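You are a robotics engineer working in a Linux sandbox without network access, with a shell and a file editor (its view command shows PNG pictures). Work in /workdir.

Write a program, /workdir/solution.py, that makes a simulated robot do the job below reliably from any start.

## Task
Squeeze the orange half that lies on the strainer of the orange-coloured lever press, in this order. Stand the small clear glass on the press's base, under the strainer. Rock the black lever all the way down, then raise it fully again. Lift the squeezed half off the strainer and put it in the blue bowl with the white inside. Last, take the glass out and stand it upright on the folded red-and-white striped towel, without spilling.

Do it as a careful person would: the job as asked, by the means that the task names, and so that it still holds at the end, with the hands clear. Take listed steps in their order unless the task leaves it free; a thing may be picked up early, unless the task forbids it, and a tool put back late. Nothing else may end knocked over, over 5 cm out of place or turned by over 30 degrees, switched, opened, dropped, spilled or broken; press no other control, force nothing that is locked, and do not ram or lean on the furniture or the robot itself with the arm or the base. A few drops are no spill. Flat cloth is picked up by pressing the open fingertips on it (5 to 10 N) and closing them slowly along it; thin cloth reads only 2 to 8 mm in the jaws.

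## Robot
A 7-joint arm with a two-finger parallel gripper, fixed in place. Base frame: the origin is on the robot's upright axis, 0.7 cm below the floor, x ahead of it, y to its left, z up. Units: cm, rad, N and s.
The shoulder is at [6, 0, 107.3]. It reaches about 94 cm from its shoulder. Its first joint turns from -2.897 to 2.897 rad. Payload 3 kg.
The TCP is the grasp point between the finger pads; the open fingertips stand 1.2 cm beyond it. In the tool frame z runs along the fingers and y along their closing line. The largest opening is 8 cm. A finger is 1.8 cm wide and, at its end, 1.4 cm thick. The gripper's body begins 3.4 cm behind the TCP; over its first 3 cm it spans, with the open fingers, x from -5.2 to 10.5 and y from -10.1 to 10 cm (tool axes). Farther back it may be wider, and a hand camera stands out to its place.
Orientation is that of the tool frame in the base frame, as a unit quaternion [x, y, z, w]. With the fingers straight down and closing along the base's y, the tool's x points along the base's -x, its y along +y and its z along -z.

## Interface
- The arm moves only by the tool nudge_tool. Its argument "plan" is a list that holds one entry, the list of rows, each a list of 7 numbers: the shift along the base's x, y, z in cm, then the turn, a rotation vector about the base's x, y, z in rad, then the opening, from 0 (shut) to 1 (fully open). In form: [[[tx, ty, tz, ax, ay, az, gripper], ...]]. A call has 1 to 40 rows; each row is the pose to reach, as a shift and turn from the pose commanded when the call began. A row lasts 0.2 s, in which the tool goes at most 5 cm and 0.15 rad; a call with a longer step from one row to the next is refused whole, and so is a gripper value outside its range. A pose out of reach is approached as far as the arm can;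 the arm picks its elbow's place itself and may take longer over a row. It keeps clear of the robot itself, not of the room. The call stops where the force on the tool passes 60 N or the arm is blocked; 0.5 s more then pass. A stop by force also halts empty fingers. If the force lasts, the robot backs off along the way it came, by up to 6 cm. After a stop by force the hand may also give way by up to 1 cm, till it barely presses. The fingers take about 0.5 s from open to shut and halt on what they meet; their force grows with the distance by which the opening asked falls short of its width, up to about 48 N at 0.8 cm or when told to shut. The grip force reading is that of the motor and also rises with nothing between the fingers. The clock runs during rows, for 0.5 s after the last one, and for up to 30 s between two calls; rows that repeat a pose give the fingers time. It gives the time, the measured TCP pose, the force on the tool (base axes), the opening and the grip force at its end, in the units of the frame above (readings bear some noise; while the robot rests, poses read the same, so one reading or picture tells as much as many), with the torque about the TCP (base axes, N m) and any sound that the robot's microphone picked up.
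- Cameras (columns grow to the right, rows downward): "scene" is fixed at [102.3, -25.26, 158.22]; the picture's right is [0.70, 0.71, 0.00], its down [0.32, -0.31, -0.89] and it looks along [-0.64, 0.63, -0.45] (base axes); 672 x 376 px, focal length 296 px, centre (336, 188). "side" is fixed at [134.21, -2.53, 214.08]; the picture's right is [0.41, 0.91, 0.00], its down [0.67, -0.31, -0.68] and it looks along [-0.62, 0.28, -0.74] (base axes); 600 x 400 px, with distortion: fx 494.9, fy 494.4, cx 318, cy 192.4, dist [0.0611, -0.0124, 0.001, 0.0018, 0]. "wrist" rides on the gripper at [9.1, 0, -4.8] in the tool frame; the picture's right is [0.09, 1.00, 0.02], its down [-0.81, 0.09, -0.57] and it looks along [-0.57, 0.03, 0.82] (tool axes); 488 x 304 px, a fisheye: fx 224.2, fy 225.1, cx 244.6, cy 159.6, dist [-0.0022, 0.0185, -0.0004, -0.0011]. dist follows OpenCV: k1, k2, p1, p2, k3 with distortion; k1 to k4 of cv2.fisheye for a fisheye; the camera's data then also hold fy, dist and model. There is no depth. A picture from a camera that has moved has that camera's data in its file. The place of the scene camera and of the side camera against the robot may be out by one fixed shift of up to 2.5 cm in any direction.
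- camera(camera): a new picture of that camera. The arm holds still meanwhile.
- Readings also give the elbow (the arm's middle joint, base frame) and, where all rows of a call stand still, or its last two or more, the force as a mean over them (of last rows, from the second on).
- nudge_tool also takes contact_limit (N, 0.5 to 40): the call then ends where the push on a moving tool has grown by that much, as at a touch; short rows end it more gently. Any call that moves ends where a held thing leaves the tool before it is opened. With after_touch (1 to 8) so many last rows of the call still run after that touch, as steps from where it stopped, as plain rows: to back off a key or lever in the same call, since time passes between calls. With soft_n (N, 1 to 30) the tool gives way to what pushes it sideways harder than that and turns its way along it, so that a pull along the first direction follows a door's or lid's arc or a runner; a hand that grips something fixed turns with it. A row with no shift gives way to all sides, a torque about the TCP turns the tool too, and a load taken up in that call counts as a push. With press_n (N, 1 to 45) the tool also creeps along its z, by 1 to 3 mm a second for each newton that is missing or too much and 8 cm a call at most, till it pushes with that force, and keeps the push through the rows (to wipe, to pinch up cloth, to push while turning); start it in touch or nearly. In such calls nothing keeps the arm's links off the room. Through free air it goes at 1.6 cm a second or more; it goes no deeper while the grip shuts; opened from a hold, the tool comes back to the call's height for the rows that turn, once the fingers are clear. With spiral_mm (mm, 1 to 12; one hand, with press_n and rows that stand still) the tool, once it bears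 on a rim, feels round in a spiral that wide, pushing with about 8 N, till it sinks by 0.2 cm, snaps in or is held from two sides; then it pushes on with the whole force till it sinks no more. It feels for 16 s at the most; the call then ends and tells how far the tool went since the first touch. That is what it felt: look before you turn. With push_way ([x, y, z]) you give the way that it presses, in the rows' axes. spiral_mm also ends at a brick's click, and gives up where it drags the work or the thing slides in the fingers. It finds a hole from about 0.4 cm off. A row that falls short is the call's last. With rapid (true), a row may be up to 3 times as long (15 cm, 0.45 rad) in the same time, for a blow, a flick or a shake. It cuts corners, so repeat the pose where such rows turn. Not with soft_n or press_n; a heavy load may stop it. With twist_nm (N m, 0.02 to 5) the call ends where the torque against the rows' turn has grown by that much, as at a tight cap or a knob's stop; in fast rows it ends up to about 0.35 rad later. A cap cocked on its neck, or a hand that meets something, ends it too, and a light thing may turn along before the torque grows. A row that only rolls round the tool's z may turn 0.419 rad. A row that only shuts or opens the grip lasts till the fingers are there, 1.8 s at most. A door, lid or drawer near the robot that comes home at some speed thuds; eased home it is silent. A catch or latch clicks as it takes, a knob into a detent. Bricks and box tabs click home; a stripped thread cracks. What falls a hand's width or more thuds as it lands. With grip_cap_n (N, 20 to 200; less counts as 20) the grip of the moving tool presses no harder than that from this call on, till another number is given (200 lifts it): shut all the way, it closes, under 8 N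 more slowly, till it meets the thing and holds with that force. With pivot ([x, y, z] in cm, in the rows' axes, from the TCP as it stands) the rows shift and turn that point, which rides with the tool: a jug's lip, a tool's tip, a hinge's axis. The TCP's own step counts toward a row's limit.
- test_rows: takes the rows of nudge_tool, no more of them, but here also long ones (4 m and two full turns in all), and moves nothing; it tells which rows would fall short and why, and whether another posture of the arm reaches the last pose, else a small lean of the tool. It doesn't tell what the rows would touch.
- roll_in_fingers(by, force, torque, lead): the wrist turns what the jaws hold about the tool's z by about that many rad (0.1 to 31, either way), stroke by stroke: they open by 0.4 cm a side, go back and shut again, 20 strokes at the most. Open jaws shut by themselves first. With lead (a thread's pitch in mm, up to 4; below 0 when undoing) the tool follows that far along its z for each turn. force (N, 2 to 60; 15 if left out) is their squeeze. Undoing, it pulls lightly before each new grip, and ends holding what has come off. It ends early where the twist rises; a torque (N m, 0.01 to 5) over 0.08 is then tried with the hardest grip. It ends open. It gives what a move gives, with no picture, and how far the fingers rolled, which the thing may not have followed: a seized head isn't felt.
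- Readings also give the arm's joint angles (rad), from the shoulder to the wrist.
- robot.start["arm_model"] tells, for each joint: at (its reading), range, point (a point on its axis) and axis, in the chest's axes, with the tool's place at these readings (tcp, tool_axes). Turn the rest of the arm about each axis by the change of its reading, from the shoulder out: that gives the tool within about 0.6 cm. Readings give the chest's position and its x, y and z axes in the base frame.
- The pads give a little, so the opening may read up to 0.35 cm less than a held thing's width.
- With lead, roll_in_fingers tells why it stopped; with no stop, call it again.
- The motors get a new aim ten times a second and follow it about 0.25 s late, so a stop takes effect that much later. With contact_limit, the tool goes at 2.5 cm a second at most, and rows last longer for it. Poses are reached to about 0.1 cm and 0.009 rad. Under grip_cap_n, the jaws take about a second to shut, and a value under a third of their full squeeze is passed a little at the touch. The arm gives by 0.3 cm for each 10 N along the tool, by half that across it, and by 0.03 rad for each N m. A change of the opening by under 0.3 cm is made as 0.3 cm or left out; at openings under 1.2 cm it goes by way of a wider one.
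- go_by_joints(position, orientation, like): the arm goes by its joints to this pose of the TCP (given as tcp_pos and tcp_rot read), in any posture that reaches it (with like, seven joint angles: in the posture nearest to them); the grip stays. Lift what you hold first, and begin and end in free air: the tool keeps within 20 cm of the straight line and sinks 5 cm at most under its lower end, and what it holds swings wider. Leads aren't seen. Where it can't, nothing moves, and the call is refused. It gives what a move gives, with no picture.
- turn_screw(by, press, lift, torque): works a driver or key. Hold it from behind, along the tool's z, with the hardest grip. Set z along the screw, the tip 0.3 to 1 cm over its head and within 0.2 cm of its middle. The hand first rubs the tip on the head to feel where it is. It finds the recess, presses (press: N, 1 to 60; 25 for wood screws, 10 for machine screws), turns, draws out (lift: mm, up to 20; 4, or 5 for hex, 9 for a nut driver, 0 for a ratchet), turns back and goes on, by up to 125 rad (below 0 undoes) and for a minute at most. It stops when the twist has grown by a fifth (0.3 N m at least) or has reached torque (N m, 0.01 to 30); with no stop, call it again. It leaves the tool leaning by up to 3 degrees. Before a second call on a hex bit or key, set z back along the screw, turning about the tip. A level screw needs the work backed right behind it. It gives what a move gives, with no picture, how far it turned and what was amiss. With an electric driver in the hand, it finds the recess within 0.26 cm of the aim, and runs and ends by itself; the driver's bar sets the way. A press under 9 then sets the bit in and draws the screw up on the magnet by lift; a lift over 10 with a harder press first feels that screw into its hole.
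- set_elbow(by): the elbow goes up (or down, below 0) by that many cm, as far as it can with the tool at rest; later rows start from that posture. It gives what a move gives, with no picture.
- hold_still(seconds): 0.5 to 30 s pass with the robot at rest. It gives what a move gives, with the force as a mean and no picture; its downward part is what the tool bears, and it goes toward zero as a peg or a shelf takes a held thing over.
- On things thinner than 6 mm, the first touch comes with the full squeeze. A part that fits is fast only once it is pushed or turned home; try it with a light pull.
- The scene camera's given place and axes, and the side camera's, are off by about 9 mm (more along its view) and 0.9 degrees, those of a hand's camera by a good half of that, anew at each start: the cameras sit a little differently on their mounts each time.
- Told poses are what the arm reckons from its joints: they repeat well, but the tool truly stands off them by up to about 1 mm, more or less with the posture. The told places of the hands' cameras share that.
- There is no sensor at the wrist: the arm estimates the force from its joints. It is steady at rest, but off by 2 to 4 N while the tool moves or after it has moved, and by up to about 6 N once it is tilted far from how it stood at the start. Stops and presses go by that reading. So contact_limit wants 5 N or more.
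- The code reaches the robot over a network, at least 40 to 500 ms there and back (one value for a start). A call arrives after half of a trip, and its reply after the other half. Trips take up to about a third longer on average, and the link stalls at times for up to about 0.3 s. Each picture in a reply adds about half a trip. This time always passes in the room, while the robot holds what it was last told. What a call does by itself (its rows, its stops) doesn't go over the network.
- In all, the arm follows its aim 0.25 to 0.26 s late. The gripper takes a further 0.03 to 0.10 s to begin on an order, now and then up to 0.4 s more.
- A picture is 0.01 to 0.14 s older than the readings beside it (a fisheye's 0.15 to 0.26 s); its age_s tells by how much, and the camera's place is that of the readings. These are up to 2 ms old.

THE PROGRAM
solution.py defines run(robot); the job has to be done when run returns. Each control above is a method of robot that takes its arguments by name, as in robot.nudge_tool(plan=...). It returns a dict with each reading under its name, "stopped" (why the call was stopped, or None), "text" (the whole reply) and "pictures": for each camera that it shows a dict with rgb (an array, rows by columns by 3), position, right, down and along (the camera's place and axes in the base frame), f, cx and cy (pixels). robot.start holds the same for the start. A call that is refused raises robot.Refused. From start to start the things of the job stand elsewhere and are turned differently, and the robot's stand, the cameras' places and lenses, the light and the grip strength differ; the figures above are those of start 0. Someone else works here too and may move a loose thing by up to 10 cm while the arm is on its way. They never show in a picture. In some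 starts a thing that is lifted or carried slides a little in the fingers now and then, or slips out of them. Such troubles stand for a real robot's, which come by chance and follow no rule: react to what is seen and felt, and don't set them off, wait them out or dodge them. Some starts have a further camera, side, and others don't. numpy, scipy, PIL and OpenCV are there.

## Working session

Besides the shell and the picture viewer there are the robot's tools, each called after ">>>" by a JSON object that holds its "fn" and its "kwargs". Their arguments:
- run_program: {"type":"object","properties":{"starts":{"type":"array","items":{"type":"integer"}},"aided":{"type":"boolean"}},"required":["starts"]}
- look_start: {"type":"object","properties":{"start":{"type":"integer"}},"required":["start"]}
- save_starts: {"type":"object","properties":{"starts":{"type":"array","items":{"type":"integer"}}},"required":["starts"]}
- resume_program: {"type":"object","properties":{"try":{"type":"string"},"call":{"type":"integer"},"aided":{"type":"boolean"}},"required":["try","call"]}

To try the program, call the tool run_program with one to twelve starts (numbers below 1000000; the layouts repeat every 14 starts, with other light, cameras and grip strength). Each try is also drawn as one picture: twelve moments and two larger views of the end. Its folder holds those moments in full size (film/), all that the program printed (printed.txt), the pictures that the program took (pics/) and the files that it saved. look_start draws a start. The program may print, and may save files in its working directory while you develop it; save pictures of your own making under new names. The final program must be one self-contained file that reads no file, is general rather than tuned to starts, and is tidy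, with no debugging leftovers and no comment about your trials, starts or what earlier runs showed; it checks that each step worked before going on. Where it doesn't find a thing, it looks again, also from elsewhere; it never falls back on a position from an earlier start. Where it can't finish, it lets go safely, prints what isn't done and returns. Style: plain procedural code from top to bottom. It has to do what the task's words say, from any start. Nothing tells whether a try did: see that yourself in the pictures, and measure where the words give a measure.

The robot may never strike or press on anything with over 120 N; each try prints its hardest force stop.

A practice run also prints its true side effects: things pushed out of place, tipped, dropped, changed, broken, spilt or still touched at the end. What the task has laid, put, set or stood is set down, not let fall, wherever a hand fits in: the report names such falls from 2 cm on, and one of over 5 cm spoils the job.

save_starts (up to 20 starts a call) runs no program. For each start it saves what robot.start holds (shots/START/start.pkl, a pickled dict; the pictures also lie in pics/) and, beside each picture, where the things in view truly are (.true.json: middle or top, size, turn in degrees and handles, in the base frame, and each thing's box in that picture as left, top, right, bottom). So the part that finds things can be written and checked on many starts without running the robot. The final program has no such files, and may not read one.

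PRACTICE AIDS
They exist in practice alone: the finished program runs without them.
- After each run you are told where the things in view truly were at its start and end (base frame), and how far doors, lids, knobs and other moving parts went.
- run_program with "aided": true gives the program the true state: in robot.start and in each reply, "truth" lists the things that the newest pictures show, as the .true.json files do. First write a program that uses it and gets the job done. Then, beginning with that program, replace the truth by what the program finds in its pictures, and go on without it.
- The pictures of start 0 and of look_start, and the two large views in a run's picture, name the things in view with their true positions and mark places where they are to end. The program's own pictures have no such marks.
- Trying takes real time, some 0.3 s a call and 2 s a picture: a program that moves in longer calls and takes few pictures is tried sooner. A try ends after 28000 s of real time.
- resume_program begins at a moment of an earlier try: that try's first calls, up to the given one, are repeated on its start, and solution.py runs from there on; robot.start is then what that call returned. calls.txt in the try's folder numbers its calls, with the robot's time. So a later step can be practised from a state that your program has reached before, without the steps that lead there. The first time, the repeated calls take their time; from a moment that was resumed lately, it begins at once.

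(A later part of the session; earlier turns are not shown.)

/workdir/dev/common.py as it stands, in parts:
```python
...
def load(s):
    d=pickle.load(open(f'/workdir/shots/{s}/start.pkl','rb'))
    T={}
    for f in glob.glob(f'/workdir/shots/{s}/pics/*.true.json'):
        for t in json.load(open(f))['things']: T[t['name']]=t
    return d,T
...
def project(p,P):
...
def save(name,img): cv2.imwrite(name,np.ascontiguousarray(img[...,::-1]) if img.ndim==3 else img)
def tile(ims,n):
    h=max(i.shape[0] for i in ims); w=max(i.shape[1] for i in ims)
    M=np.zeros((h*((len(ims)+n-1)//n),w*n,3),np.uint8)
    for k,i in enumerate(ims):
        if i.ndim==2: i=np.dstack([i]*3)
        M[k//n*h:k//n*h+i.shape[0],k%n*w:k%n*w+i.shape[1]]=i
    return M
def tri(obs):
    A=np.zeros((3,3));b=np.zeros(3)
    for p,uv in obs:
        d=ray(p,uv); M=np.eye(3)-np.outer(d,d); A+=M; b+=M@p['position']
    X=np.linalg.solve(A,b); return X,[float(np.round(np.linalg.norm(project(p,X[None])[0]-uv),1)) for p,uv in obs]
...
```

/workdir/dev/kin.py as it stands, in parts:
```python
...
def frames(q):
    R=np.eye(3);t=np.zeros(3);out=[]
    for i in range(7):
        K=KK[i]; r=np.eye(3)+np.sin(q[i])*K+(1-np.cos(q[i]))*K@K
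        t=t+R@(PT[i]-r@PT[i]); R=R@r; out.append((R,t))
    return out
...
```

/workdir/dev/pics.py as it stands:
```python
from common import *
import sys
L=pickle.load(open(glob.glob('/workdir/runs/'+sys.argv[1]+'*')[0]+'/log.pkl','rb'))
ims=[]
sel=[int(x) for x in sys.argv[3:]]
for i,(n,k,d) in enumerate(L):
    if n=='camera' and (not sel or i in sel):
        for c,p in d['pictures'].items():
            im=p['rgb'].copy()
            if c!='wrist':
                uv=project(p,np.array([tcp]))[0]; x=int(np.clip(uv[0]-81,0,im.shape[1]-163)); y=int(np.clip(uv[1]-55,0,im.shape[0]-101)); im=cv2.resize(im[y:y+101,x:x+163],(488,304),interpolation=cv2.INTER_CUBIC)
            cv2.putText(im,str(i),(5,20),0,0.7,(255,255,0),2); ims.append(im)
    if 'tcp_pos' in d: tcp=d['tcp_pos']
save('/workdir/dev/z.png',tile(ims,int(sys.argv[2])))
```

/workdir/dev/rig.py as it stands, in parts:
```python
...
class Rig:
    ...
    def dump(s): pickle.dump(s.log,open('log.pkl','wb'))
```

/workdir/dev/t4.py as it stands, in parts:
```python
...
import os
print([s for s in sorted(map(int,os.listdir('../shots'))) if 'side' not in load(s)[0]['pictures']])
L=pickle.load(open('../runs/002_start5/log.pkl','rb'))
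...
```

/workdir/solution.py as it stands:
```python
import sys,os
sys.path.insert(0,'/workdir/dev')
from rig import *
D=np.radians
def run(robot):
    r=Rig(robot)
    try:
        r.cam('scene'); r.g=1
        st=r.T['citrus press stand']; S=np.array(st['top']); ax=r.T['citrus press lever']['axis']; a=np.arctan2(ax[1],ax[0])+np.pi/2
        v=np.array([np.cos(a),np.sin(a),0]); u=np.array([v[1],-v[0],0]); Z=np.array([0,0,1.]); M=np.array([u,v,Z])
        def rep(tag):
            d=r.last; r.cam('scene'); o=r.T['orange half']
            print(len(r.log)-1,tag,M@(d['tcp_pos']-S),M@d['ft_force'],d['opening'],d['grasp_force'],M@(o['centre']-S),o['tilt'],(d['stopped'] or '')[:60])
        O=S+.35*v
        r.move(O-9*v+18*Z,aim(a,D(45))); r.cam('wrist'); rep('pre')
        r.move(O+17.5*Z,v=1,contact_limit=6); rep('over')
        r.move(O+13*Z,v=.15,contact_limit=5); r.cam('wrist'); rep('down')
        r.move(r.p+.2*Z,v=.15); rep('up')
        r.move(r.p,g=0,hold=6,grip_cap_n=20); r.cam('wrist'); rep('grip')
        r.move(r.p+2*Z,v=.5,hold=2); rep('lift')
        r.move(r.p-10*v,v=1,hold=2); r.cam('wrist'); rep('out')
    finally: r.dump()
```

>>> {"fn": "resume_program", "kwargs": {"try": "006_start5", "call": 84, "aided": true}}

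```text
start 5: the program ran to its end; ended at 168 s after 19 calls; force stops 2, the hardest at 64 N; side effects: orange half is still touched; picture: runs/007_start5/film.png
truly, at the start (base frame, cm): juice glass middle [63.2, -27.0, 94.9], turned -125.0 degrees; citrus press stand top [55.2, -48.7, 92.4], turned -139.0 degrees; citrus press lever middle [55.9, -49.6, 123.2], turned to -62.0 degrees (shut -62.0, open 0.0); orange half middle [55.4, -49.0, 107.4], turned -49.0 degrees; cereal bowl middle [31.2, -69.9, 93.4], turned 70.0 degrees; folded tea towel middle [86.0, -33.7, 91.3], turned -92.0 degrees
truly, at the end (base frame, cm): juice glass middle [55.2, -48.8, 96.9], turned -139.0 degrees; citrus press stand top [55.2, -48.7, 92.4], turned -139.0 degrees; citrus press lever middle [55.9, -49.6, 123.2], turned to -62.0 degrees (shut -62.0, open 0.0); orange half middle [48.8, -41.4, 109.4], turned -49.0 degrees; cereal bowl middle [31.2, -69.9, 93.4], turned 70.0 degrees; folded tea towel middle [86.0, -33.7, 91.3], turned -92.0 degrees; citrus press middle [51.4, -44.4, 101.8], turned -139.0 degrees; flatware drawer middle [46.1, -45.6, 73.2], slid to 0.0 (shut 0.0, open 44.0)
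truly, parts that move: citrus press lever turns from -62 (shut) to 0 (open) degrees: -62 at the start, -62 to 0 on the way, -62 at the end; flatware drawer slides from 0 (shut) to 440 (open) mm: 0 at the start, 0 to 0 on the way, 0 at the end
4 pre [-0.02 -8.63 17.97] [-0.82  0.59  1.1 ] 7.99 0.1 [ 0.05  0.36 15.  ] 0 
6 over [-0.01  0.38 17.41] [-1.73  0.46  1.7 ] 7.99 0.0 [ 0.05  0.36 15.  ] 0 
9 down [-0.01  0.4  15.39] [-3.21  1.5   3.1 ] 7.99 0.1 [ 0.05  0.36 15.  ] 0 stopped in row 17: the force on the tool changed by as much 
11 up [-0.03  0.4  15.62] [-2.43  1.47  2.2 ] 7.99 0.1 [ 0.05  0.36 15.  ] 0 
14 grip [ 0.02  0.42 15.54] [-2.6   1.89  1.8 ] 6.24 17.9 [ 0.05  0.36 15.  ] 0 
16 lift [ 0.01  0.42 17.54] [ 0.75 -0.66 -1.3 ] 6.24 18.2 [ 0.05  0.36 17.  ] 0 
19 out [-0.02 -9.62 17.59] [-2.29  0.28  1.5 ] 6.24 18.2 [-0.02 -9.71 17.  ] 0
```

```bash
cd /workdir/dev; python3 pics.py 007 3 3 8 9 13 18 19
```

```text
(no output)
```

View /workdir/dev/z.png

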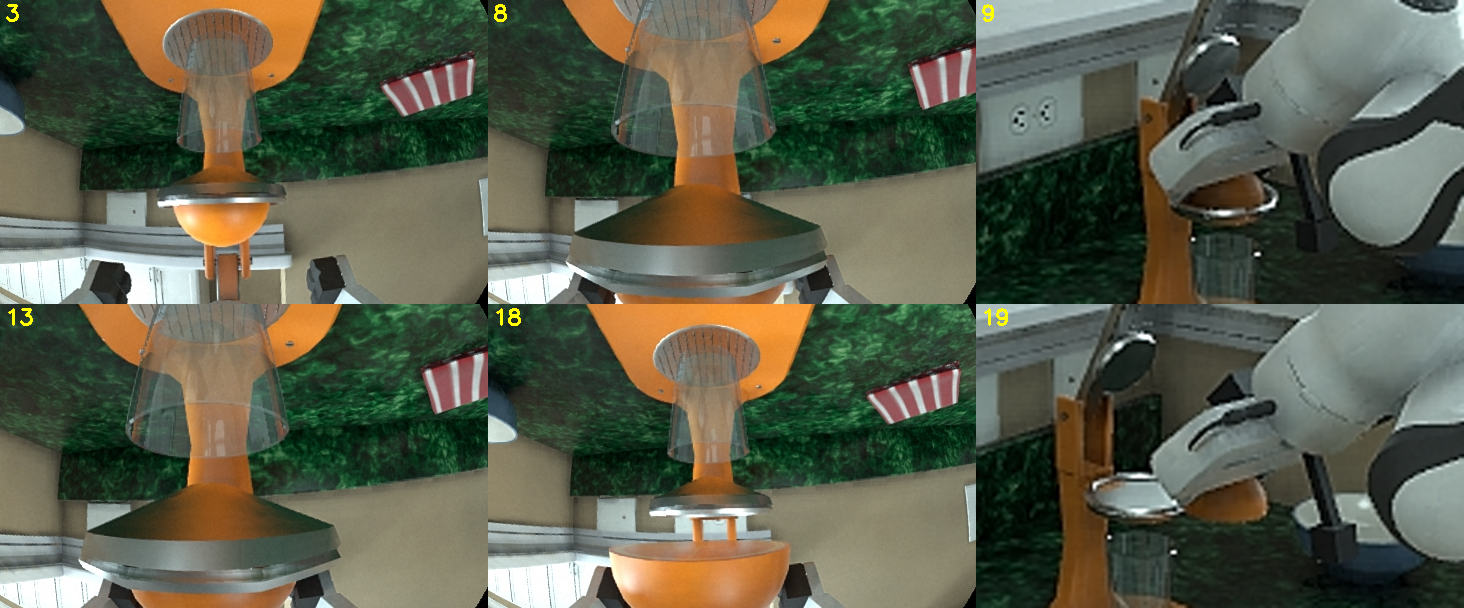

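```bash
cd /workdir/dev; mkdir -p parts; cat > parts/a_head.py <<'E'
"""Squeeze an orange half with a lever press, then put the half in the bowl and the glass on the towel.

Lengths are in cm and angles in rad. A pose or frame is a pair (position, matrix whose columns are the axes).
The dict `job` carries the robot, its last reading and all that has been found so far.
"""
import itertools

import cv2
import numpy as np
from scipy import ndimage, optimize
from scipy.spatial.transform import Rotation

DEG = np.pi / 180
UP = np.array([0.0, 0.0, 1.0])

# The arm with all joints at zero, from the shoulder.
JOINT_POINTS = np.array([[0, 0, 0], [0, 0, 0], [0, 0, 31.6], [8.25, 0, 31.6], [0, 0, 70], [0, 0, 70], [-8.8, 0, 80.7]])
JOINT_AXES = np.eye(3)[[2, 1, 2, 1, 2, 1, 2]]
TCP_AT_ZERO = np.array([-8.8, 0, 90.7])
STRAIGHT_ELBOW = 0.47
# Balls that cover the arm (link, x, y, z, radius) and, in the tool's axes, the hand (x, y, z, radius).
ARM_BALLS = np.array([
    [2, 0, 0, 21, 7.5], [2, 8.25, 5.5, 31.6, 7], [3, 8.25, -5.5, 31.6, 7], [3, 0, 0, 41, 7], [4, 0, 1, 49, 7],
    [4, 0, 7, 55, 4.5], [4, 0, 9, 62, 4.5], [4, 0, 8, 70, 6], [5, 0, 0, 70, 6], [5, -8.8, 0, 66.5, 5.7],
    [5, -8.8, 0, 72, 5.5]])
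HAND_BALLS = np.array(
    [[0, y, -5.5, 2.1] for y in np.linspace(-8.3, 8.3, 9)] + [[0, y, -7.8, 3.0] for y in np.linspace(-7.4, 7.4, 5)]
    + [[0, 0, -12.8, 4.6], [0, 6, -12.3, 3], [0, -6, -12.3, 3], [10, 0, -6.1, 1.9], [6, 0, -8, 1.2], [-3.6, 0, -7, 2.3],
       [0, 4.6, 0.3, 0.9], [0, -4.6, 0.3, 0.9], [0, 5.2, -2, 1.3], [0, -5.2, -2, 1.3]])
BALL_LINKS = np.r_[ARM_BALLS[:, 0], [6] * len(HAND_BALLS)].astype(int)
BALL_POINTS = np.r_[ARM_BALLS[:, 1:4], HAND_BALLS[:, :3] + TCP_AT_ZERO]
BALL_RADII = np.r_[ARM_BALLS[:, 4], HAND_BALLS[:, 3]]
E
cat > t8.py <<'E'
from common import *
from kin import frames
exec(open('parts/a_head.py').read())
g=lambda s,c: load(s)[0]['pictures'][c]
print('mast top',tri([(g(0,'scene'),np.array([181.,55])),(g(12,'scene'),np.array([131.,100])),(g(8,'scene'),np.array([149.,110])),(g(3,'scene'),np.array([576.,176]))]))
print('head',tri([(g(0,'scene'),np.array([198.,42])),(g(12,'scene'),np.array([133.,38])),(g(14,'scene'),np.array([200.,52])),(g(3,'scene'),np.array([570.,95]))]))
ims=[]
L=pickle.load(open('../runs/005_start5/log.pkl','rb'))
for p,q in [(g(s,c),load(s)[0]['joint angles']) for s,c in [(2,'side'),(12,'scene'),(7,'scene')]]+[(L[15][2]['pictures']['scene'],L[13][2]['joint angles'])]:
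    im=cv2.resize(p['rgb'],None,fx=1.1,fy=1.1); F=frames(q)
    for l,c,r in zip(BALL_LINKS,BALL_POINTS,BALL_RADII):
        X=F[l][0]@(c+[6,0,107.3])+F[l][1]; uv=project(p,X[None])[0]*1.1
        cv2.circle(im,tuple(int(x) for x in uv),int(1.1*r*p['f']/((X-p['position'])@p['along'])),(255,0,0),1)
    ims.append(im)
save('z.png',tile(ims,2))
E
python3 t8.py
```

```text
mast top (array([-18.55,  17.  , 145.05]), [25.9, 9.4, 12.4, 23.5])
head (array([-14.6 ,  21.41, 157.25]), [1.0, 8.6, 6.8, 6.3])
```

View /workdir/dev/z.png

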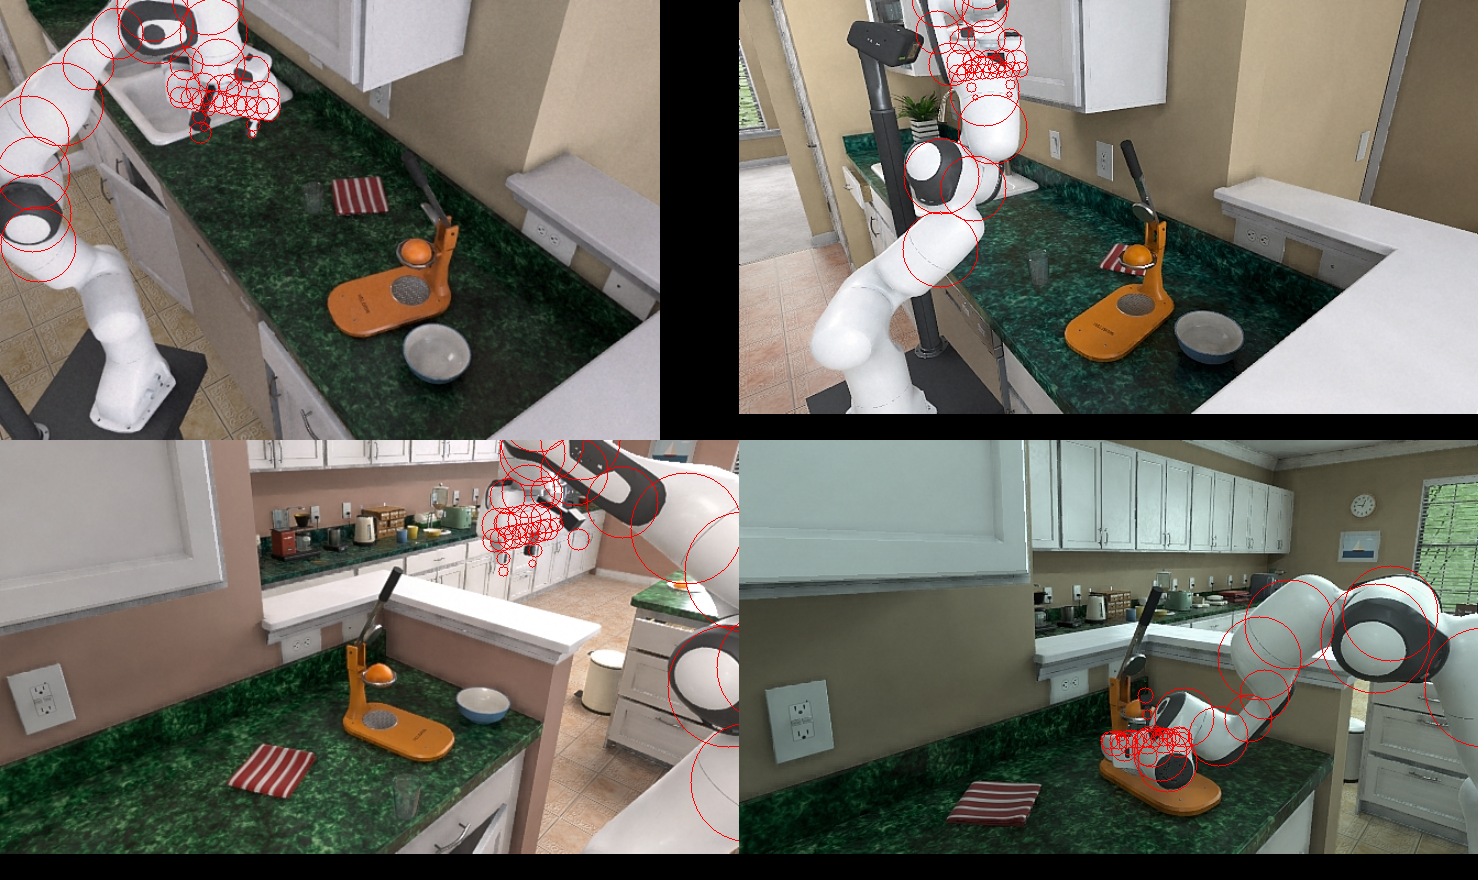

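```bash
cd /workdir/dev; cat > t9.py <<'E'
from common import *
import os
S=sorted(map(int,os.listdir('../shots')))
rng=np.random.default_rng(0)
ims=[]
for cam in ('wrist','scene'):
  img=np.full((700,700,3),255,np.uint8); stats={}
  def put(name,px,col):
    px=px.astype(float)+6; a=np.log(px[:,0]/px[:,1]); b=np.log(px[:,1]/px[:,2]); stats.setdefault(name,[]).append(np.median(px-6,0))
    for x,y in zip(a,b): cv2.circle(img,(int(350+x*200),int(500-y*250)),1,col,-1)
  for s in S:
    d,T=load(s); p=d['pictures'][cam]; im=cv2.GaussianBlur(p['rgb'],(0,0),.7)
    def smp(P):
        uv=project(p,P).astype(int); ok=(uv>0).all(1)&(uv[:,0]<im.shape[1])&(uv[:,1]<im.shape[0]); return im[uv[ok,1],uv[ok,0]]
    st=T['citrus press stand']; a=np.radians(st['yaw']); M=np.array([[np.cos(a),np.sin(a),0],[-np.sin(a),np.cos(a),0],[0,0,1]]); O=np.array(st['top'])
    U=lambda lo,hi,n=25: rng.uniform(lo,hi,(n,3))@M
    for n,P,col in [('counter',O+U([-22,-20,-2],[-11,10,-2],60),(0,140,0)),('base',O+U([-6,-19,0],[6,-6,0]),(255,140,0)),('towel',T['folded tea towel']['centre']+U([-5,-5,.8],[5,5,.8]),(220,0,0)),
        ('bowl',T.get('cereal bowl',T['folded tea towel'])['centre']+U([-4,-4,3],[4,4,3],8),(0,0,255)),('floor',O+U([-20,-60,-2],[20,-50,-2]),(120,120,120)),('orange',T['orange half']['centre']+U([-1,-1,0],[1,1,0],6),(255,0,255))]:
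        px=smp(P)
        if len(px): put(n,px,col)
  for k in np.arange(-1.5,2,.5):
    cv2.line(img,(int(350+k*200),0),(int(350+k*200),700),(0,0,0) if k==0 else (200,200,200)); cv2.line(img,(0,int(500-k*250)),(700,int(500-k*250)),(0,0,0) if k==0 else (200,200,200))
  ims.append(img)
  for n,v in stats.items(): print(cam,n,*np.percentile(v,[3,50,97],axis=0).astype(int))
save('z.png',tile(ims,2))
E
python3 t9.py
```

```text
wrist counter [19 39 26] [31 53 43] [44 74 62]
wrist base [123  76  26] [163 100  43] [207 124  65]
wrist towel [90 47 38] [115  77  73] [160 112 117]
wrist bowl [103 102  98] [140 140 137] [185 190 184]
wrist floor [80 87 82] [165 153 132] [216 209 197]
wrist orange [137  83  19] [188 110  38] [250 148  55]
scene counter [22 42 30] [35 58 46] [178 188 191]
scene base [125  78  23] [168 106  50] [254 248 243]
scene towel [81 44 40] [114  68  67] [155 110 100]
scene bowl [40 53 58] [137 140 137] [179 179 170]
scene floor [73 67 62] [137 133 121] [203 202 213]
scene orange [56 46 12] [163  98  42] [226 145 104]
```

View /workdir/dev/z.png

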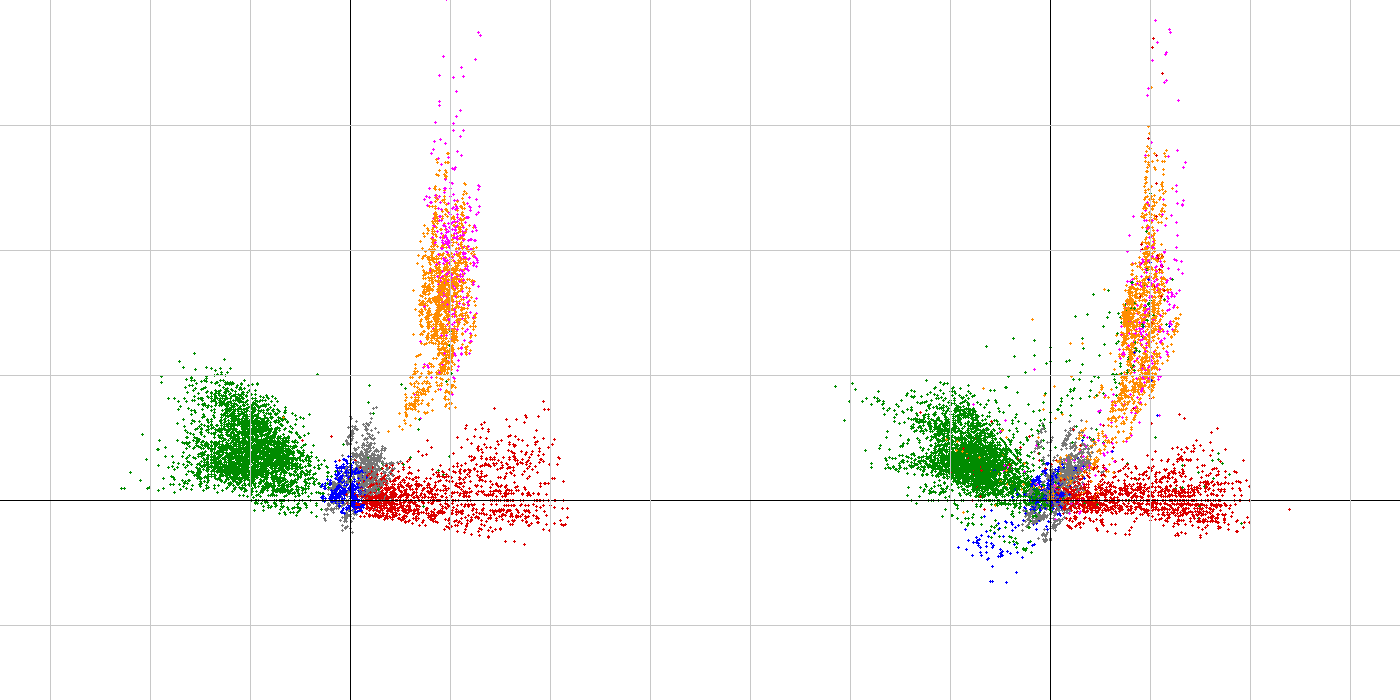

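```bash
cd /workdir/dev; cat >> parts/a_head.py <<'E'

# The press in its own frame: origin on the middle of the grate, x to the right, y toward the column.
GRATE_HEIGHT, GRATE_RADIUS = 2.0, 4.9
BASE_HALF_WIDTH, BASE_FRONT, BASE_BACK, BASE_CORNER = 8.5, -21.5, 9.5, 7.0
FUNNEL_TIP, RING_TOP, RING_RADIUS = 10.8, 13.9, 5.2
HINGE = np.array([0.0, 7.8, 19.2])
LEVER_UP, LEVER_LENGTH, HANDLE_WIDTH = 62 * DEG, 28.3, 2.6
SEAT = np.array([0.0, 0.35, 13.2])
ORANGE_RADIUS = 3.6
BOWL_RADIUS, BOWL_HEIGHT, BOWL_FLOOR = 7.4, 5.9, 0.9
TOWEL_HALF, TOWEL_HEIGHT = 8.0, 1.7
# A typical glass; its radii go with its height, which is measured.
GLASS_HEIGHT, RIM_RATIO, FOOT_RATIO = 8.9, 0.365, 0.28
# Worktops are about this high. It only seeds the measurement.
USUAL_COUNTER = 91.5


class Failure(Exception):
    """A step that can't be completed."""
E
cat > parts/b_geom.py <<'E'


# ---------------------------------------------------------------- geometry

def turn_z(angle):
    return Rotation.from_rotvec(UP * angle).as_matrix()


def heading(angle):
    return np.array([np.cos(angle), np.sin(angle), 0.0])


def azimuth(vector):
    return np.arctan2(vector[1], vector[0])


def to_world(frame, points):
    return frame[0] + np.asarray(points, float) @ frame[1].T


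def to_local(frame, points):
    return (points - frame[0]) @ frame[1]


def at_height(point, z):
    return np.array([point[0], point[1], z])


def shifted(pose, shift):
    return pose[0] + shift, pose[1]


def aim(yaw, pitch, camera_up=False):
    """Tool axes for fingers that point along yaw, dip by pitch and close level."""
    z = heading(yaw) * np.cos(pitch) - UP * np.sin(pitch)
    y = heading(yaw + np.pi / 2) * (-1 if camera_up else 1)
    return np.c_[np.cross(y, z), y, z]


def bearing(job, point):
    return azimuth(point - job["shoulder"])


def outside_rectangle(x, y, xs, ys, corner=0.0):
    """Signed distance to a rectangle with round corners."""
    dx = np.maximum(xs[0] - x, x - xs[1]) + corner
    dy = np.maximum(ys[0] - y, y - ys[1]) + corner
    return np.hypot(np.maximum(dx, 0), np.maximum(dy, 0)) + np.minimum(np.maximum(dx, dy), 0) - corner


def outside_base(x, y):
    return outside_rectangle(x, y, (-BASE_HALF_WIDTH, BASE_HALF_WIDTH), (BASE_FRONT, BASE_BACK), BASE_CORNER)


# ---------------------------------------------------------------- planning

def link_frames(job, postures):
    """How each link is turned and shifted from the zero posture, for many postures at once."""
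    turn = np.tile(np.eye(3), (len(postures), 1, 1))
    shift = np.tile(job["shoulder"], (len(postures), 1))
    turns, shifts = [], []
    for point, axis, angle in zip(JOINT_POINTS, JOINT_AXES, postures.T):
        cross = np.cross(np.eye(3), axis)
        joint = np.eye(3) + np.sin(angle)[:, None, None] * cross + (1 - np.cos(angle))[:, None, None] * (cross @ cross)
        shift = shift + turn @ point
        turn = turn @ joint
        shift = shift - turn @ point
        turns.append(turn)
        shifts.append(shift)
    return np.stack(turns, 1), np.stack(shifts, 1)


def tool_poses(job, postures):
    turns, shifts = link_frames(job, postures)
    return turns[:, 6] @ TCP_AT_ZERO + shifts[:, 6], turns[:, 6]


def reach(job, postures, positions, axes, rounds):
    """Move each posture to its pose with the least joint motion, as the arm does. Also gives how far it misses."""
    for _ in range(rounds):
        turns, shifts = link_frames(job, postures)
        tcp = turns[:, 6] @ TCP_AT_ZERO + shifts[:, 6]
        twist = Rotation.from_matrix(axes @ turns[:, 6].transpose(0, 2, 1)).as_rotvec()
        error = np.c_[(positions - tcp) / 30, twist]
        lines = np.einsum("njab,jb->nja", turns, JOINT_AXES)
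        points = np.einsum("njab,jb->nja", turns, JOINT_POINTS) + shifts
        columns = np.concatenate([np.cross(lines, tcp[:, None] - points) / 30, lines], 2)
        square = columns.transpose(0, 2, 1) @ columns + 1e-3 * np.eye(6)
        step = (columns @ np.linalg.solve(square, error[..., None]))[..., 0]
        step /= np.maximum(1, np.abs(step).max(1, keepdims=True) / 0.3)
        postures = np.clip(postures + step, job["low"], job["high"])
    return postures, np.linalg.norm(error, axis=1)


def solids(job, ignore):
    """What the arm has to keep off: (frame, x range, y range, z range, corner radius) for each."""
    def post(point, radius, height):
        return (np.asarray(point, float), np.eye(3)), (-radius, radius), (-radius, radius), (0, height), radius

    room, press = job["room"], job["press"]
    door = to_world(room, [-71, 33, 0]), room[1] @ turn_z(32 * DEG)
    lever = to_world(press, HINGE), press[1] @ Rotation.from_rotvec([np.pi / 2 - LEVER_UP, 0, 0]).as_matrix()
    found = {
        "counter": (room, (-300, 0), (0, 70), (-90, 0), 0),
        "drawers": (room, (-300, 0), (-25, 0), (-90, -4), 0),
        "wall": (room, (-300, 20), (61, 90), (0, 150), 0),
        "half wall": (room, (-0.5, 14), (-2, 70), (-90, 25), 0),
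        "ledge": (room, (-7, 20), (-6, 70), (21, 30), 0),
        "cabinet": (room, (-125, -70), (32, 70), (47, 150), 0),
        "door ajar": (door, (-48, 0), (-2, 25), (47, 150), 0),
        "trunk": post(job["shoulder"] - 40 * UP, 11, 48),
        "mast": post(job["shoulder"] + [-23, 20, -40], 5, 90),
        "mast head": post(job["shoulder"] + [-21, 21, 42], 12, 16),
        "base": (press, (-BASE_HALF_WIDTH, BASE_HALF_WIDTH), (BASE_FRONT, BASE_BACK), (-5, 0), BASE_CORNER),
        "column": (press, (-2.3, 2.3), (5.6, 9.6), (0, 21), 1),
        "strainer": post(to_world(press, SEAT - 1.2 * UP), RING_RADIUS, RING_TOP - SEAT[2] + 1.2),
        "plunger": (lever, (-3.4, 3.4), (-3.2, 0), (4, 11), 0),
        "lever": (lever, (-1.4, 1.4), (-1.4, 1.4), (0, LEVER_LENGTH), 1.4),
    }
    for name, radius, height in (("bowl", BOWL_RADIUS + 0.5, BOWL_HEIGHT), ("towel", 1.3 * TOWEL_HALF, TOWEL_HEIGHT),
                                 ("glass", 4.0, GLASS_HEIGHT + 1)):
        if name in job:
            found[name] = post(job[name], radius, height)
    return [solid for name, solid in found.items() if name not in ignore]


def gaps(job, postures, ignore=()):
    """The free distance round each ball of the arm, for each posture."""
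    turns, shifts = link_frames(job, postures)
    balls = np.einsum("njab,jb->nja", turns[:, BALL_LINKS], BALL_POINTS) + shifts[:, BALL_LINKS]
    nearest = np.inf
    for frame, xs, ys, zs, corner in solids(job, ignore):
        x, y, z = np.moveaxis(to_local(frame, balls), -1, 0)
        nearest = np.minimum(nearest, outside_rectangle(outside_rectangle(x, y, xs, ys, corner), z, (-np.inf, 0), zs))
    return nearest - BALL_RADII


def seed_postures(job, pose):
    """Elbow-up postures from which to look for a way to hold this pose."""
    toward = bearing(job, pose[0])
    wrist = [0.0, 1.3, 0.0]
    if pose[1][2, 0] > 0.9:
        side = np.sign(np.sin(azimuth(pose[1][:, 2]) - toward))
        wrist = [1.8 * side, 1.0, 0.5 * side]
    return [[toward + swing, lean, -swing, 2.0, *wrist] for swing, lean in ((0, 0.2), (0.9, 0.6), (-0.9, 0.6))]


def best_route(job, options, ignore=(), from_here=False, least_gap=-0.3):
    """Of (penalty, poses) options, the one that the arm can follow with most room to spare.

    Gives its poses and the posture to begin it in, or None.
    """
    if from_here:
        options = [(penalty, [job["pose"]] + poses) for penalty, poses in options]
    starts = [(k, seed) for k, (_, poses) in enumerate(options)
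              for seed in ([job["posture"]] if from_here else seed_postures(job, poses[0]))]
    which = np.array([k for k, _ in starts])
    positions = np.array([[pose[0] for pose in poses] for _, poses in options])[which]
    axes = np.array([[pose[1] for pose in poses] for _, poses in options])[which]
    first, miss = reach(job, np.array([seed for _, seed in starts]), positions[:, 0], axes[:, 0], 30)
    postures, gap = first, gaps(job, first, ignore)
    allowed = np.minimum(gap - 0.3, least_gap) if from_here else least_gap
    slack = np.minimum(first - job["low"], job["high"] - first)
    travel = np.abs(first - job["posture"]).max(1)
    for leg in range(1, positions.shape[1]):
        shift = positions[:, leg] - positions[:, leg - 1]
        twist = Rotation.from_matrix(axes[:, leg] @ axes[:, leg - 1].transpose(0, 2, 1)).as_rotvec()
        steps = 1 + int(max(np.linalg.norm(shift, axis=1).max() / 3, np.linalg.norm(twist, axis=1).max() / 0.2))
        for part in np.arange(1, steps + 1) / steps:
            before = postures
            postures, off = reach(job, postures, positions[:, leg - 1] + part * shift,
                                  Rotation.from_rotvec(part * twist).as_matrix() @ axes[:, leg - 1], 3)
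            miss = np.maximum(miss, off)
            gap = np.minimum(gap, gaps(job, postures, ignore))
            slack = np.minimum(slack, np.minimum(postures - job["low"], job["high"] - postures))
            travel += np.abs(postures - before).max(1)
    cost = np.array([penalty for penalty, _ in options])[which] + 0.15 * travel
    cost += 2 * np.exp(-np.maximum(gap, -3) / 1.2).sum(1) + 4 * np.exp(-slack / 0.15).sum(1)
    cost[(miss > 0.006) | (gap < allowed).any(1)] = np.inf
    best = np.argmin(cost)
    if np.isinf(cost[best]):
        return None
    return options[which[best]][1][int(from_here):], first[best]


def free_way(job, goal, ignore):
    """Postures to pass through on the way to the goal posture, with room all along."""
    start = job["posture"]
    ends = gaps(job, np.array([start, goal]), ignore)
    parts = np.linspace(0, 1, 16)[:, None]
    chance = np.random.default_rng(0)
    for spread, count, margin in ((0, 1, 4), (0.3, 150, 4), (0.6, 300, 4), (0.5, 400, 2), (1.0, 600, 1)):
        vias = np.clip((start + goal) / 2 + chance.normal(0, spread, (count, 7)), job["low"], job["high"])[:, None]
        ways = np.concatenate([start + parts * (vias - start), vias + parts * (goal - vias)], 1)
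        gap = gaps(job, ways.reshape(-1, 7), ignore).reshape(count, -1, len(BALL_RADII))
        wanted = margin
        for posture, end_gap in zip((start, goal), ends):
            wanted = np.minimum(wanted, end_gap - 0.3 + 3 * np.abs(ways - posture).max(2, keepdims=True))
        length = np.linalg.norm(np.diff(ways, axis=1), axis=2).sum(1)
        length[(gap < wanted).any((1, 2))] = np.inf
        if np.isfinite(length.min()):
            return [vias[np.argmin(length), 0], goal] if spread else [goal]
    return None
E
cat > parts/c_move.py <<'E'


# ---------------------------------------------------------------- moving

def note(job, reading):
    job["reading"] = reading
    job["pose"] = np.array(reading["tcp_pos"], float), Rotation.from_quat(reading["tcp_rot"]).as_matrix()
    job["posture"] = np.array(reading["joint angles"], float)


def follow(job, poses, origin=None, **limits):
    """One row for each pose, counted from origin or else from where the tool is. True unless the call was stopped."""
    origin = origin or job["pose"]
    for begin in range(0, len(poses), 40):
        batch = poses[begin:begin + 40]
        rows = [np.r_[position - origin[0], Rotation.from_matrix(axes @ origin[1].T).as_rotvec(), job["grip"]].tolist()
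                for position, axes in batch]
        note(job, job["robot"].nudge_tool(plan=[rows], **limits))
        if job["reading"]["stopped"]:
            return False
        origin = batch[-1]
    return True


def glide(job, goals, step=2.5, **limits):
    """Straight lines through the goal poses, eased at both ends, at up to `step` cm a row."""
    poses = []
    for start, goal in zip([job["pose"]] + goals, goals):
        shift = goal[0] - start[0]
        twist = Rotation.from_matrix(goal[1] @ start[1].T).as_rotvec()
        count = 1 + int(max(np.linalg.norm(shift) / step, np.linalg.norm(twist) / 0.1))
        pace = np.convolve(np.ones(count), np.ones(3 if step > 1 else 1))
        for part in np.cumsum(pace) / pace.sum():
            poses.append((start[0] + part * shift, Rotation.from_rotvec(part * twist).as_matrix() @ start[1]))
    return follow(job, poses + poses[-1:], **limits)


def feel_toward(job, goal, step=0.5, limit=7):
    """Move to the goal but stop at a touch. True if it got there. A stop counts as a touch only if it repeats."""
    for attempt in range(5):
        before = job["pose"][0]
        if glide(job, [goal], step, contact_limit=limit) or np.linalg.norm(job["pose"][0] - goal[0]) < 0.15:
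            return True
        if attempt and np.linalg.norm(job["pose"][0] - before) < 0.3:
            break
        step, limit = min(step, 0.25), 5
    return False


def set_grip(job, grip, **limits):
    job["grip"] = grip
    follow(job, [job["pose"]] * 6, **limits)
    return job["reading"]["opening"]


def travel(job, posture, ignore=()):
    """Take the empty hand through free air to another posture. True if it got there."""
    robot = job["robot"]
    way = free_way(job, posture, ignore)
    for goal in way or []:
        count = 1 + int(np.abs(goal - job["posture"]).max() / 0.9)
        stops = np.linspace(job["posture"], goal, count + 1)[1:]
        for like, position, axes in zip(stops, *tool_poses(job, stops)):
            try:
                note(job, robot.go_by_joints(position=position.tolist(), like=like.tolist(),
                                             orientation=Rotation.from_matrix(axes).as_quat().tolist()))
            except robot.Refused:
                follow(job, list(zip(*tool_poses(job, np.linspace(job["posture"], like, 36)))))
            if job["reading"]["stopped"]:
                return False
    return way is not None


def begin_route(job, options, ignore=(), least_gap=-0.3):
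    """Choose the best option and bring the empty hand to its first pose. Gives the option's poses, or None."""
    options = list(options)
    for _ in range(3):
        choice = best_route(job, options, ignore, least_gap=least_gap) if options else None
        if choice is None:
            break
        poses, posture = choice
        if travel(job, posture) and glide(job, poses[:1], 1):
            return poses
        options = [option for option in options if option[1][0] is not poses[0]]
    return None
E
cat > parts/d_cam.py <<'E'


# ---------------------------------------------------------------- cameras

def project(view, points):
    """Pixel (column, row) of each point; far outside the picture where the camera can't see it."""
    x, y, z = np.moveaxis(to_local(view["frame"], points), -1, 0)
    lens, radius = view["lens"], np.hypot(x, y) + 1e-9
    angle = np.arctan2(radius, z)
    k = lens.get("dist", np.zeros(4))
    if lens.get("model") == "fisheye":
        seen, spread = angle < 1.05, angle * np.polyval([*k[::-1], 1], angle ** 2)
    else:
        seen, spread = angle < 1.0, np.tan(angle) * np.polyval([k[1], k[0], 1], np.tan(angle) ** 2)
    pixels = np.stack([lens["cx"] + lens["f"] * spread * x / radius,
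                       lens["cy"] + lens.get("fy", lens["f"]) * spread * y / radius], -1) - 0.5
    return np.where(seen[..., None], pixels, -1e4)


def sample(view, layer, points):
    """The values of a picture-sized layer where the points appear; 0 outside the picture."""
    pixels = project(view, points).astype(np.float32).reshape(-1, points.shape[-2], 2)
    values = cv2.remap(layer, pixels[..., 0], pixels[..., 1], cv2.INTER_LINEAR)
    return values.reshape(points.shape[:-1] + layer.shape[2:])


def blur(image, sigma):
    return cv2.GaussianBlur(image.astype(np.float32), (0, 0), sigma)


def ramp(value, zero, one):
    return np.clip((value - zero) / (one - zero), 0, 1).astype(np.float32)


def corrected(frame, mount):
    """A hand camera's frame, given the error of its mount (shift, then turn, in its own axes)."""
    return to_world(frame, mount[:3]), frame[1] @ Rotation.from_rotvec(mount[3:]).as_matrix()


def make_view(job, picture, on_hand):
    """A picture with its camera, the pixels that aren't hidden by the hand, and how much each is of each colour."""
    told = np.array(picture["position"], float), np.c_[picture["right"], picture["down"], picture["along"]]
    rgb = np.asarray(picture["rgb"], np.float32)
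    view = {"lens": picture, "told": told, "frame": corrected(told, job["mount"]) if on_hand else told, "rgb": rgb}
    hidden = np.zeros(rgb.shape[:2], np.uint8)
    if on_hand:
        inner = job["reading"]["opening"] / 2
        for side in (-1, 1):
            corners = [[x, side * (inner + y), z] for x in (-1.1, 1.1) for z in np.linspace(1.2, -3.4, 6)
                       for y in (0, 1.9 - 0.4 * z)]
            pixels = project(view, to_world(job["pose"], corners))
            cv2.fillConvexPoly(hidden, cv2.convexHull(pixels[pixels[:, 0] > -1e3].astype(np.int32)), 1)
        hidden = cv2.dilate(hidden, np.ones((21, 21), np.uint8))
    view["open"] = (1 - hidden).astype(np.float32)
    red, green, blue = np.moveaxis(np.log(blur(rgb, 0.6) + 6), -1, 0)
    warm, yellow = red - green, green - blue
    view["orange"] = ramp(warm, 0.15, 0.3) * ramp(yellow - 0.6 * warm, -0.03, 0.1)
    view["red"] = ramp(warm, 0.25, 0.45) * ramp(yellow - 0.5 * warm, 0.05, -0.05)
    view["green"] = ramp(blur(warm, 1), -0.07, -0.2) * ramp(blur(yellow, 1), -0.2, -0.1) * ramp(rgb[..., 0], 130, 90)
    view["white"] = ramp(np.hypot(warm, yellow - 0.04), 0.3, 0.2) * ramp(rgb.min(2), 55, 85)
    return view


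def look(job, camera="wrist"):
    return make_view(job, job["robot"].camera(camera=camera)["pictures"][camera], camera == "wrist")


def grid(centre, half, step):
    """A level square of points round the centre."""
    ticks = np.arange(-int(half / step), int(half / step) + 1) * step
    x, y = np.meshgrid(ticks, ticks)
    return centre + np.stack([x, y, np.zeros_like(x)], -1)


def evidence(views, layer_of, points):
    """The mean of a layer over the views that see each point."""
    total = sum(sample(view, np.dstack([layer_of(view) * view["open"], view["open"]]), points) for view in views)
    return total[..., 0] / np.maximum(total[..., 1], 1)


def match(scores, points, shape, half, angles=(0.0,)):
    """Where a template, shape(x, y), fits a grid of scores best. Gives the fit (1 at most) and its frame."""
    step = points[0, 1, 0] - points[0, 0, 0]
    best = -np.inf, None
    for angle in angles:
        x, y, _ = np.moveaxis(grid(np.zeros(3), half, step) @ turn_z(angle), -1, 0)
        template = shape(x, y).astype(np.float32)
        fit = cv2.filter2D(scores.astype(np.float32), -1, template / np.abs(template).sum(),
                           borderType=cv2.BORDER_CONSTANT)
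        if fit.max() > best[0]:
            best = fit.max(), (points.reshape(-1, 3)[fit.argmax()], turn_z(angle))
    return best


def inside_and_border(distance, border):
    """A template that is 1 inside a shape and -1 in a border round it."""
    return np.clip(-2 * distance, -1, 1) * (distance < border)
E
cat > parts/e_find.py <<'E'


# ---------------------------------------------------------------- finding things

def find_press(job, views):
    """The press's frame to a centimetre or two, or None."""
    points = grid(at_height(job["shoulder"], job["counter"] + GRATE_HEIGHT), 125, 1.0)
    scores = evidence(views, lambda view: view["orange"] - 0.5 * view["green"], points)
    middle = (BASE_FRONT + BASE_BACK) / 2
    fit, frame = match(scores, points, lambda x, y: inside_and_border(outside_base(x, y + middle), 3), 21,
                       np.arange(0, np.pi, 4 * DEG))
    if fit < 0.25:
        return None
    choices = [(frame[0] - middle * axes[:, 1], axes) for axes in (frame[1], frame[1] @ turn_z(np.pi))]
    marks = [[0, 7.5, z] for z in range(3, 19, 3)] + [SEAT + 1.5 * UP] * 3 + [[0, 2 * middle, 0]] * 3
    return max(choices, key=lambda press: evidence(views, lambda view: blur(view["orange"], 2),
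                                                   to_world(press, marks)).mean())


def find_room(job, views):
    """The frame at the corner where the counter's front edge meets the half wall, or None."""
    def corner(x, y):
        distance = np.maximum(x, -y)
        return np.clip(-distance, -1, 1) * (np.abs(distance) < 10) * (x > -100) * (y < 55)

    press = job["press"]
    points = grid(at_height(press[0], job["counter"]), 110, 1.0)
    scores = evidence(views, lambda view: 2 * view["green"] + view["orange"] + view["red"], points)
    scores = np.minimum(2 * scores, 2) - evidence(views, lambda view: view["open"], points)
    fit, frame = match(scores, points, corner, 102, azimuth(press[1][:, 0]) + np.arange(-45, 46, 1.5) * DEG)
    return frame if fit > 0.25 else None


def find_towel(job, views, around, half):
    """The middle of the striped towel, on the counter, or None."""
    step = 0.4
    points = grid(at_height(around, job["counter"] + TOWEL_HEIGHT), half, step)
    red = evidence(views, lambda view: view["red"], points) * on_counter(job, points)
    cloth = cv2.morphologyEx(red, cv2.MORPH_CLOSE, cv2.getStructuringElement(cv2.MORPH_ELLIPSE, (9, 9)))
    scores = cloth - evidence(views, lambda view: view["green"], points)
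    sides = (-TOWEL_HALF, TOWEL_HALF)
    fit, frame = match(scores, points, lambda x, y: inside_and_border(outside_rectangle(x, y, sides, sides), 3.3), 15,
                       np.arange(0, 90, 3) * DEG)
    job["fit"] = fit
    return at_height(frame[0], job["counter"]) if fit > 0.25 else None


def find_bowl(job, views, around, half):
    """The middle of the bowl, on the counter, or None. Seen in the plane of its rim, its inside is a white disc."""
    points = grid(at_height(around, job["counter"] + BOWL_HEIGHT), half, 0.3)
    scores = evidence(views, lambda view: view["white"] - view["green"], points) * on_counter(job, points)
    fit, frame = match(scores, points, lambda x, y: inside_and_border(np.hypot(x, y) - BOWL_RADIUS + 0.3, 3), 11)
    job["fit"] = fit
    return at_height(frame[0], job["counter"]) if fit > 0.35 else None


def on_counter(job, points):
    x, y, _ = np.moveaxis(to_local(job["room"], points), -1, 0)
    return (x > -125) & (x < 0) & (y > 0) & (y < 62)
E
cat > build.sh <<'E'
#!/bin/sh
cd /workdir/dev; cat parts/*.py > sol.py; python3 -m py_compile sol.py
E
chmod +x build.sh; ./build.sh
cat >> common.py <<'E'
def newjob(S,d):
    job=dict(robot=None,mount=np.zeros(6),counter=S.USUAL_COUNTER,grip=1.,shoulder=np.array(d['chest position'])+[6,0,0])
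    S.note(job,d); return job
def truepress(S,T):
    ax=T['citrus press lever']['axis']; pv=np.array(T['citrus press lever']['pivot']); h=np.array(T['citrus press lever']['handles'][0])
    a=np.angle(np.exp(1j*np.arctan2(ax[1],ax[0]))*2+np.exp(1j*np.radians(T['citrus press stand']['yaw']))+np.exp(1j*(np.arctan2(*(pv-h)[1::-1])-np.pi/2)))
    return np.array(T['citrus press stand']['top']),S.turn_z(a)
E
cat > t10.py <<'E'
from common import *
import sol as S, os, time
rooms={}
for s in sorted(map(int,os.listdir('../shots')),key=lambda s:(s%14,s)):
    d,T=load(s); job=newjob(S,d); t=time.time()
    V=[S.make_view(job,d['pictures'][c],c=='wrist') for c in ('wrist','scene')]
    P=S.find_press(job,V); TP=truepress(S,T)
    if P is None: print(s,'no press'); continue
    job['press']=P; R=S.find_room(job,V)
    if R is None: print(s,'no room'); continue
    rooms.setdefault(s%14,[]).append([*S.to_local(R,TP[0])[:2],np.degrees(S.azimuth(R[1].T@TP[1][:,0])),np.linalg.norm((P[0]-TP[0])[:2]),np.degrees(S.azimuth(TP[1].T@P[1][:,0]))])
for k,v in rooms.items(): print(k,*['(%.0f %.0f %.0f|%.1f %.0f)'%tuple(x) for x in v])
print(time.time()-t)
pickle.dump({k:np.median(v,0)[:3] for k,v in rooms.items()},open('rooms.pkl','wb'))
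E
python3 t10.py
```

```text
0 (-50 38 6|0.8 -2) (-53 40 7|1.5 -10) (-52 40 7|1.2 6) (-52 39 8|1.5 -2)
1 (-60 33 -8|0.2 -1) (-61 31 -6|1.4 -1) (-60 32 -5|0.2 -1) (-60 30 -6|2.3 -1)
2 (-48 38 2|53.5 -47) (-48 33 -15|0.6 1) (-49 33 -15|0.3 -3) (-49 34 -15|0.7 1)
3 (-34 31 19|0.4 -1) (-41 31 18|0.8 3) (-39 31 18|1.2 7) (-33 32 18|3.0 3)
4 (-55 39 8|0.8 5) (-52 40 9|1.2 1) (-57 39 5|1.5 5) (-55 40 9|0.6 1)
5 (-42 34 -6|1.3 -1) (-42 33 -7|1.7 3) (-51 33 -9|0.6 3) (-42 33 -7|0.4 3) (-46 33 -9|1.1 3) (-42 30 -11|0.7 -1) (-42 32 -8|0.4 -1) (-47 32 -10|1.5 3)
6 (-57 30 8|0.7 3) (-58 32 4|2.4 11) (-55 30 7|1.2 -1) (-58 31 7|0.2 -1)
7 (-34 32 12|0.9 0) (-33 33 12|2.7 4) (-33 32 13|1.3 -4) (-34 30 12|0.5 0)
8 (-51 25 4|0.6 2) (-51 24 4|1.1 2) (-51 24 5|0.8 -2) (-54 23 5|1.0 2)
9 (-29 30 -7|0.8 -3) (-32 31 -9|1.4 -3) (-33 31 -8|0.7 1) (-32 31 -9|1.4 -3)
10 (-51 26 -16|0.4 -4) (-59 27 -17|0.3 0) (-74 60 -107|61.0 144) (-49 26 -16|0.8 -4)
11 (-42 32 3|0.1 -0) (-46 31 4|0.5 4) (-44 33 4|0.5 4) (-46 31 4|0.5 4)
12 (-46 31 9|1.0 1) (-49 54 -80|0.6 101) (-48 30 10|2.4 5) (-47 30 11|2.5 5)
13 (-56 30 -17|5.2 -4) (-54 30 -14|0.3 -4) (-54 32 -14|2.3 -4) (-59 30 -13|1.7 -0)
2.0284509658813477
```

```bash
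cd /workdir/dev; cat > t11.py <<'E'
from common import *
import sol as S, sys
ims=[]
for s in map(int,sys.argv[1:]):
    d,T=load(s); job=newjob(S,d)
    for c in ('wrist','scene'):
        v=S.make_view(job,d['pictures'][c],c=='wrist')
        m=v['orange'][...,None]*[255,150,0]+v['red'][...,None]*[255,0,0]+v['green'][...,None]*[0,120,0]+v['white'][...,None]*[120,120,255]
        m=np.clip(m*(0.3+.7*v['open'][...,None]),0,255).astype(np.uint8)
        ims+=[cv2.resize(d['pictures'][c]['rgb'],(390,230)),cv2.resize(m,(390,230))]
save('z.png',tile(ims,4))
E
python3 t11.py 2 38 26 13
```

```text
(no output)
```

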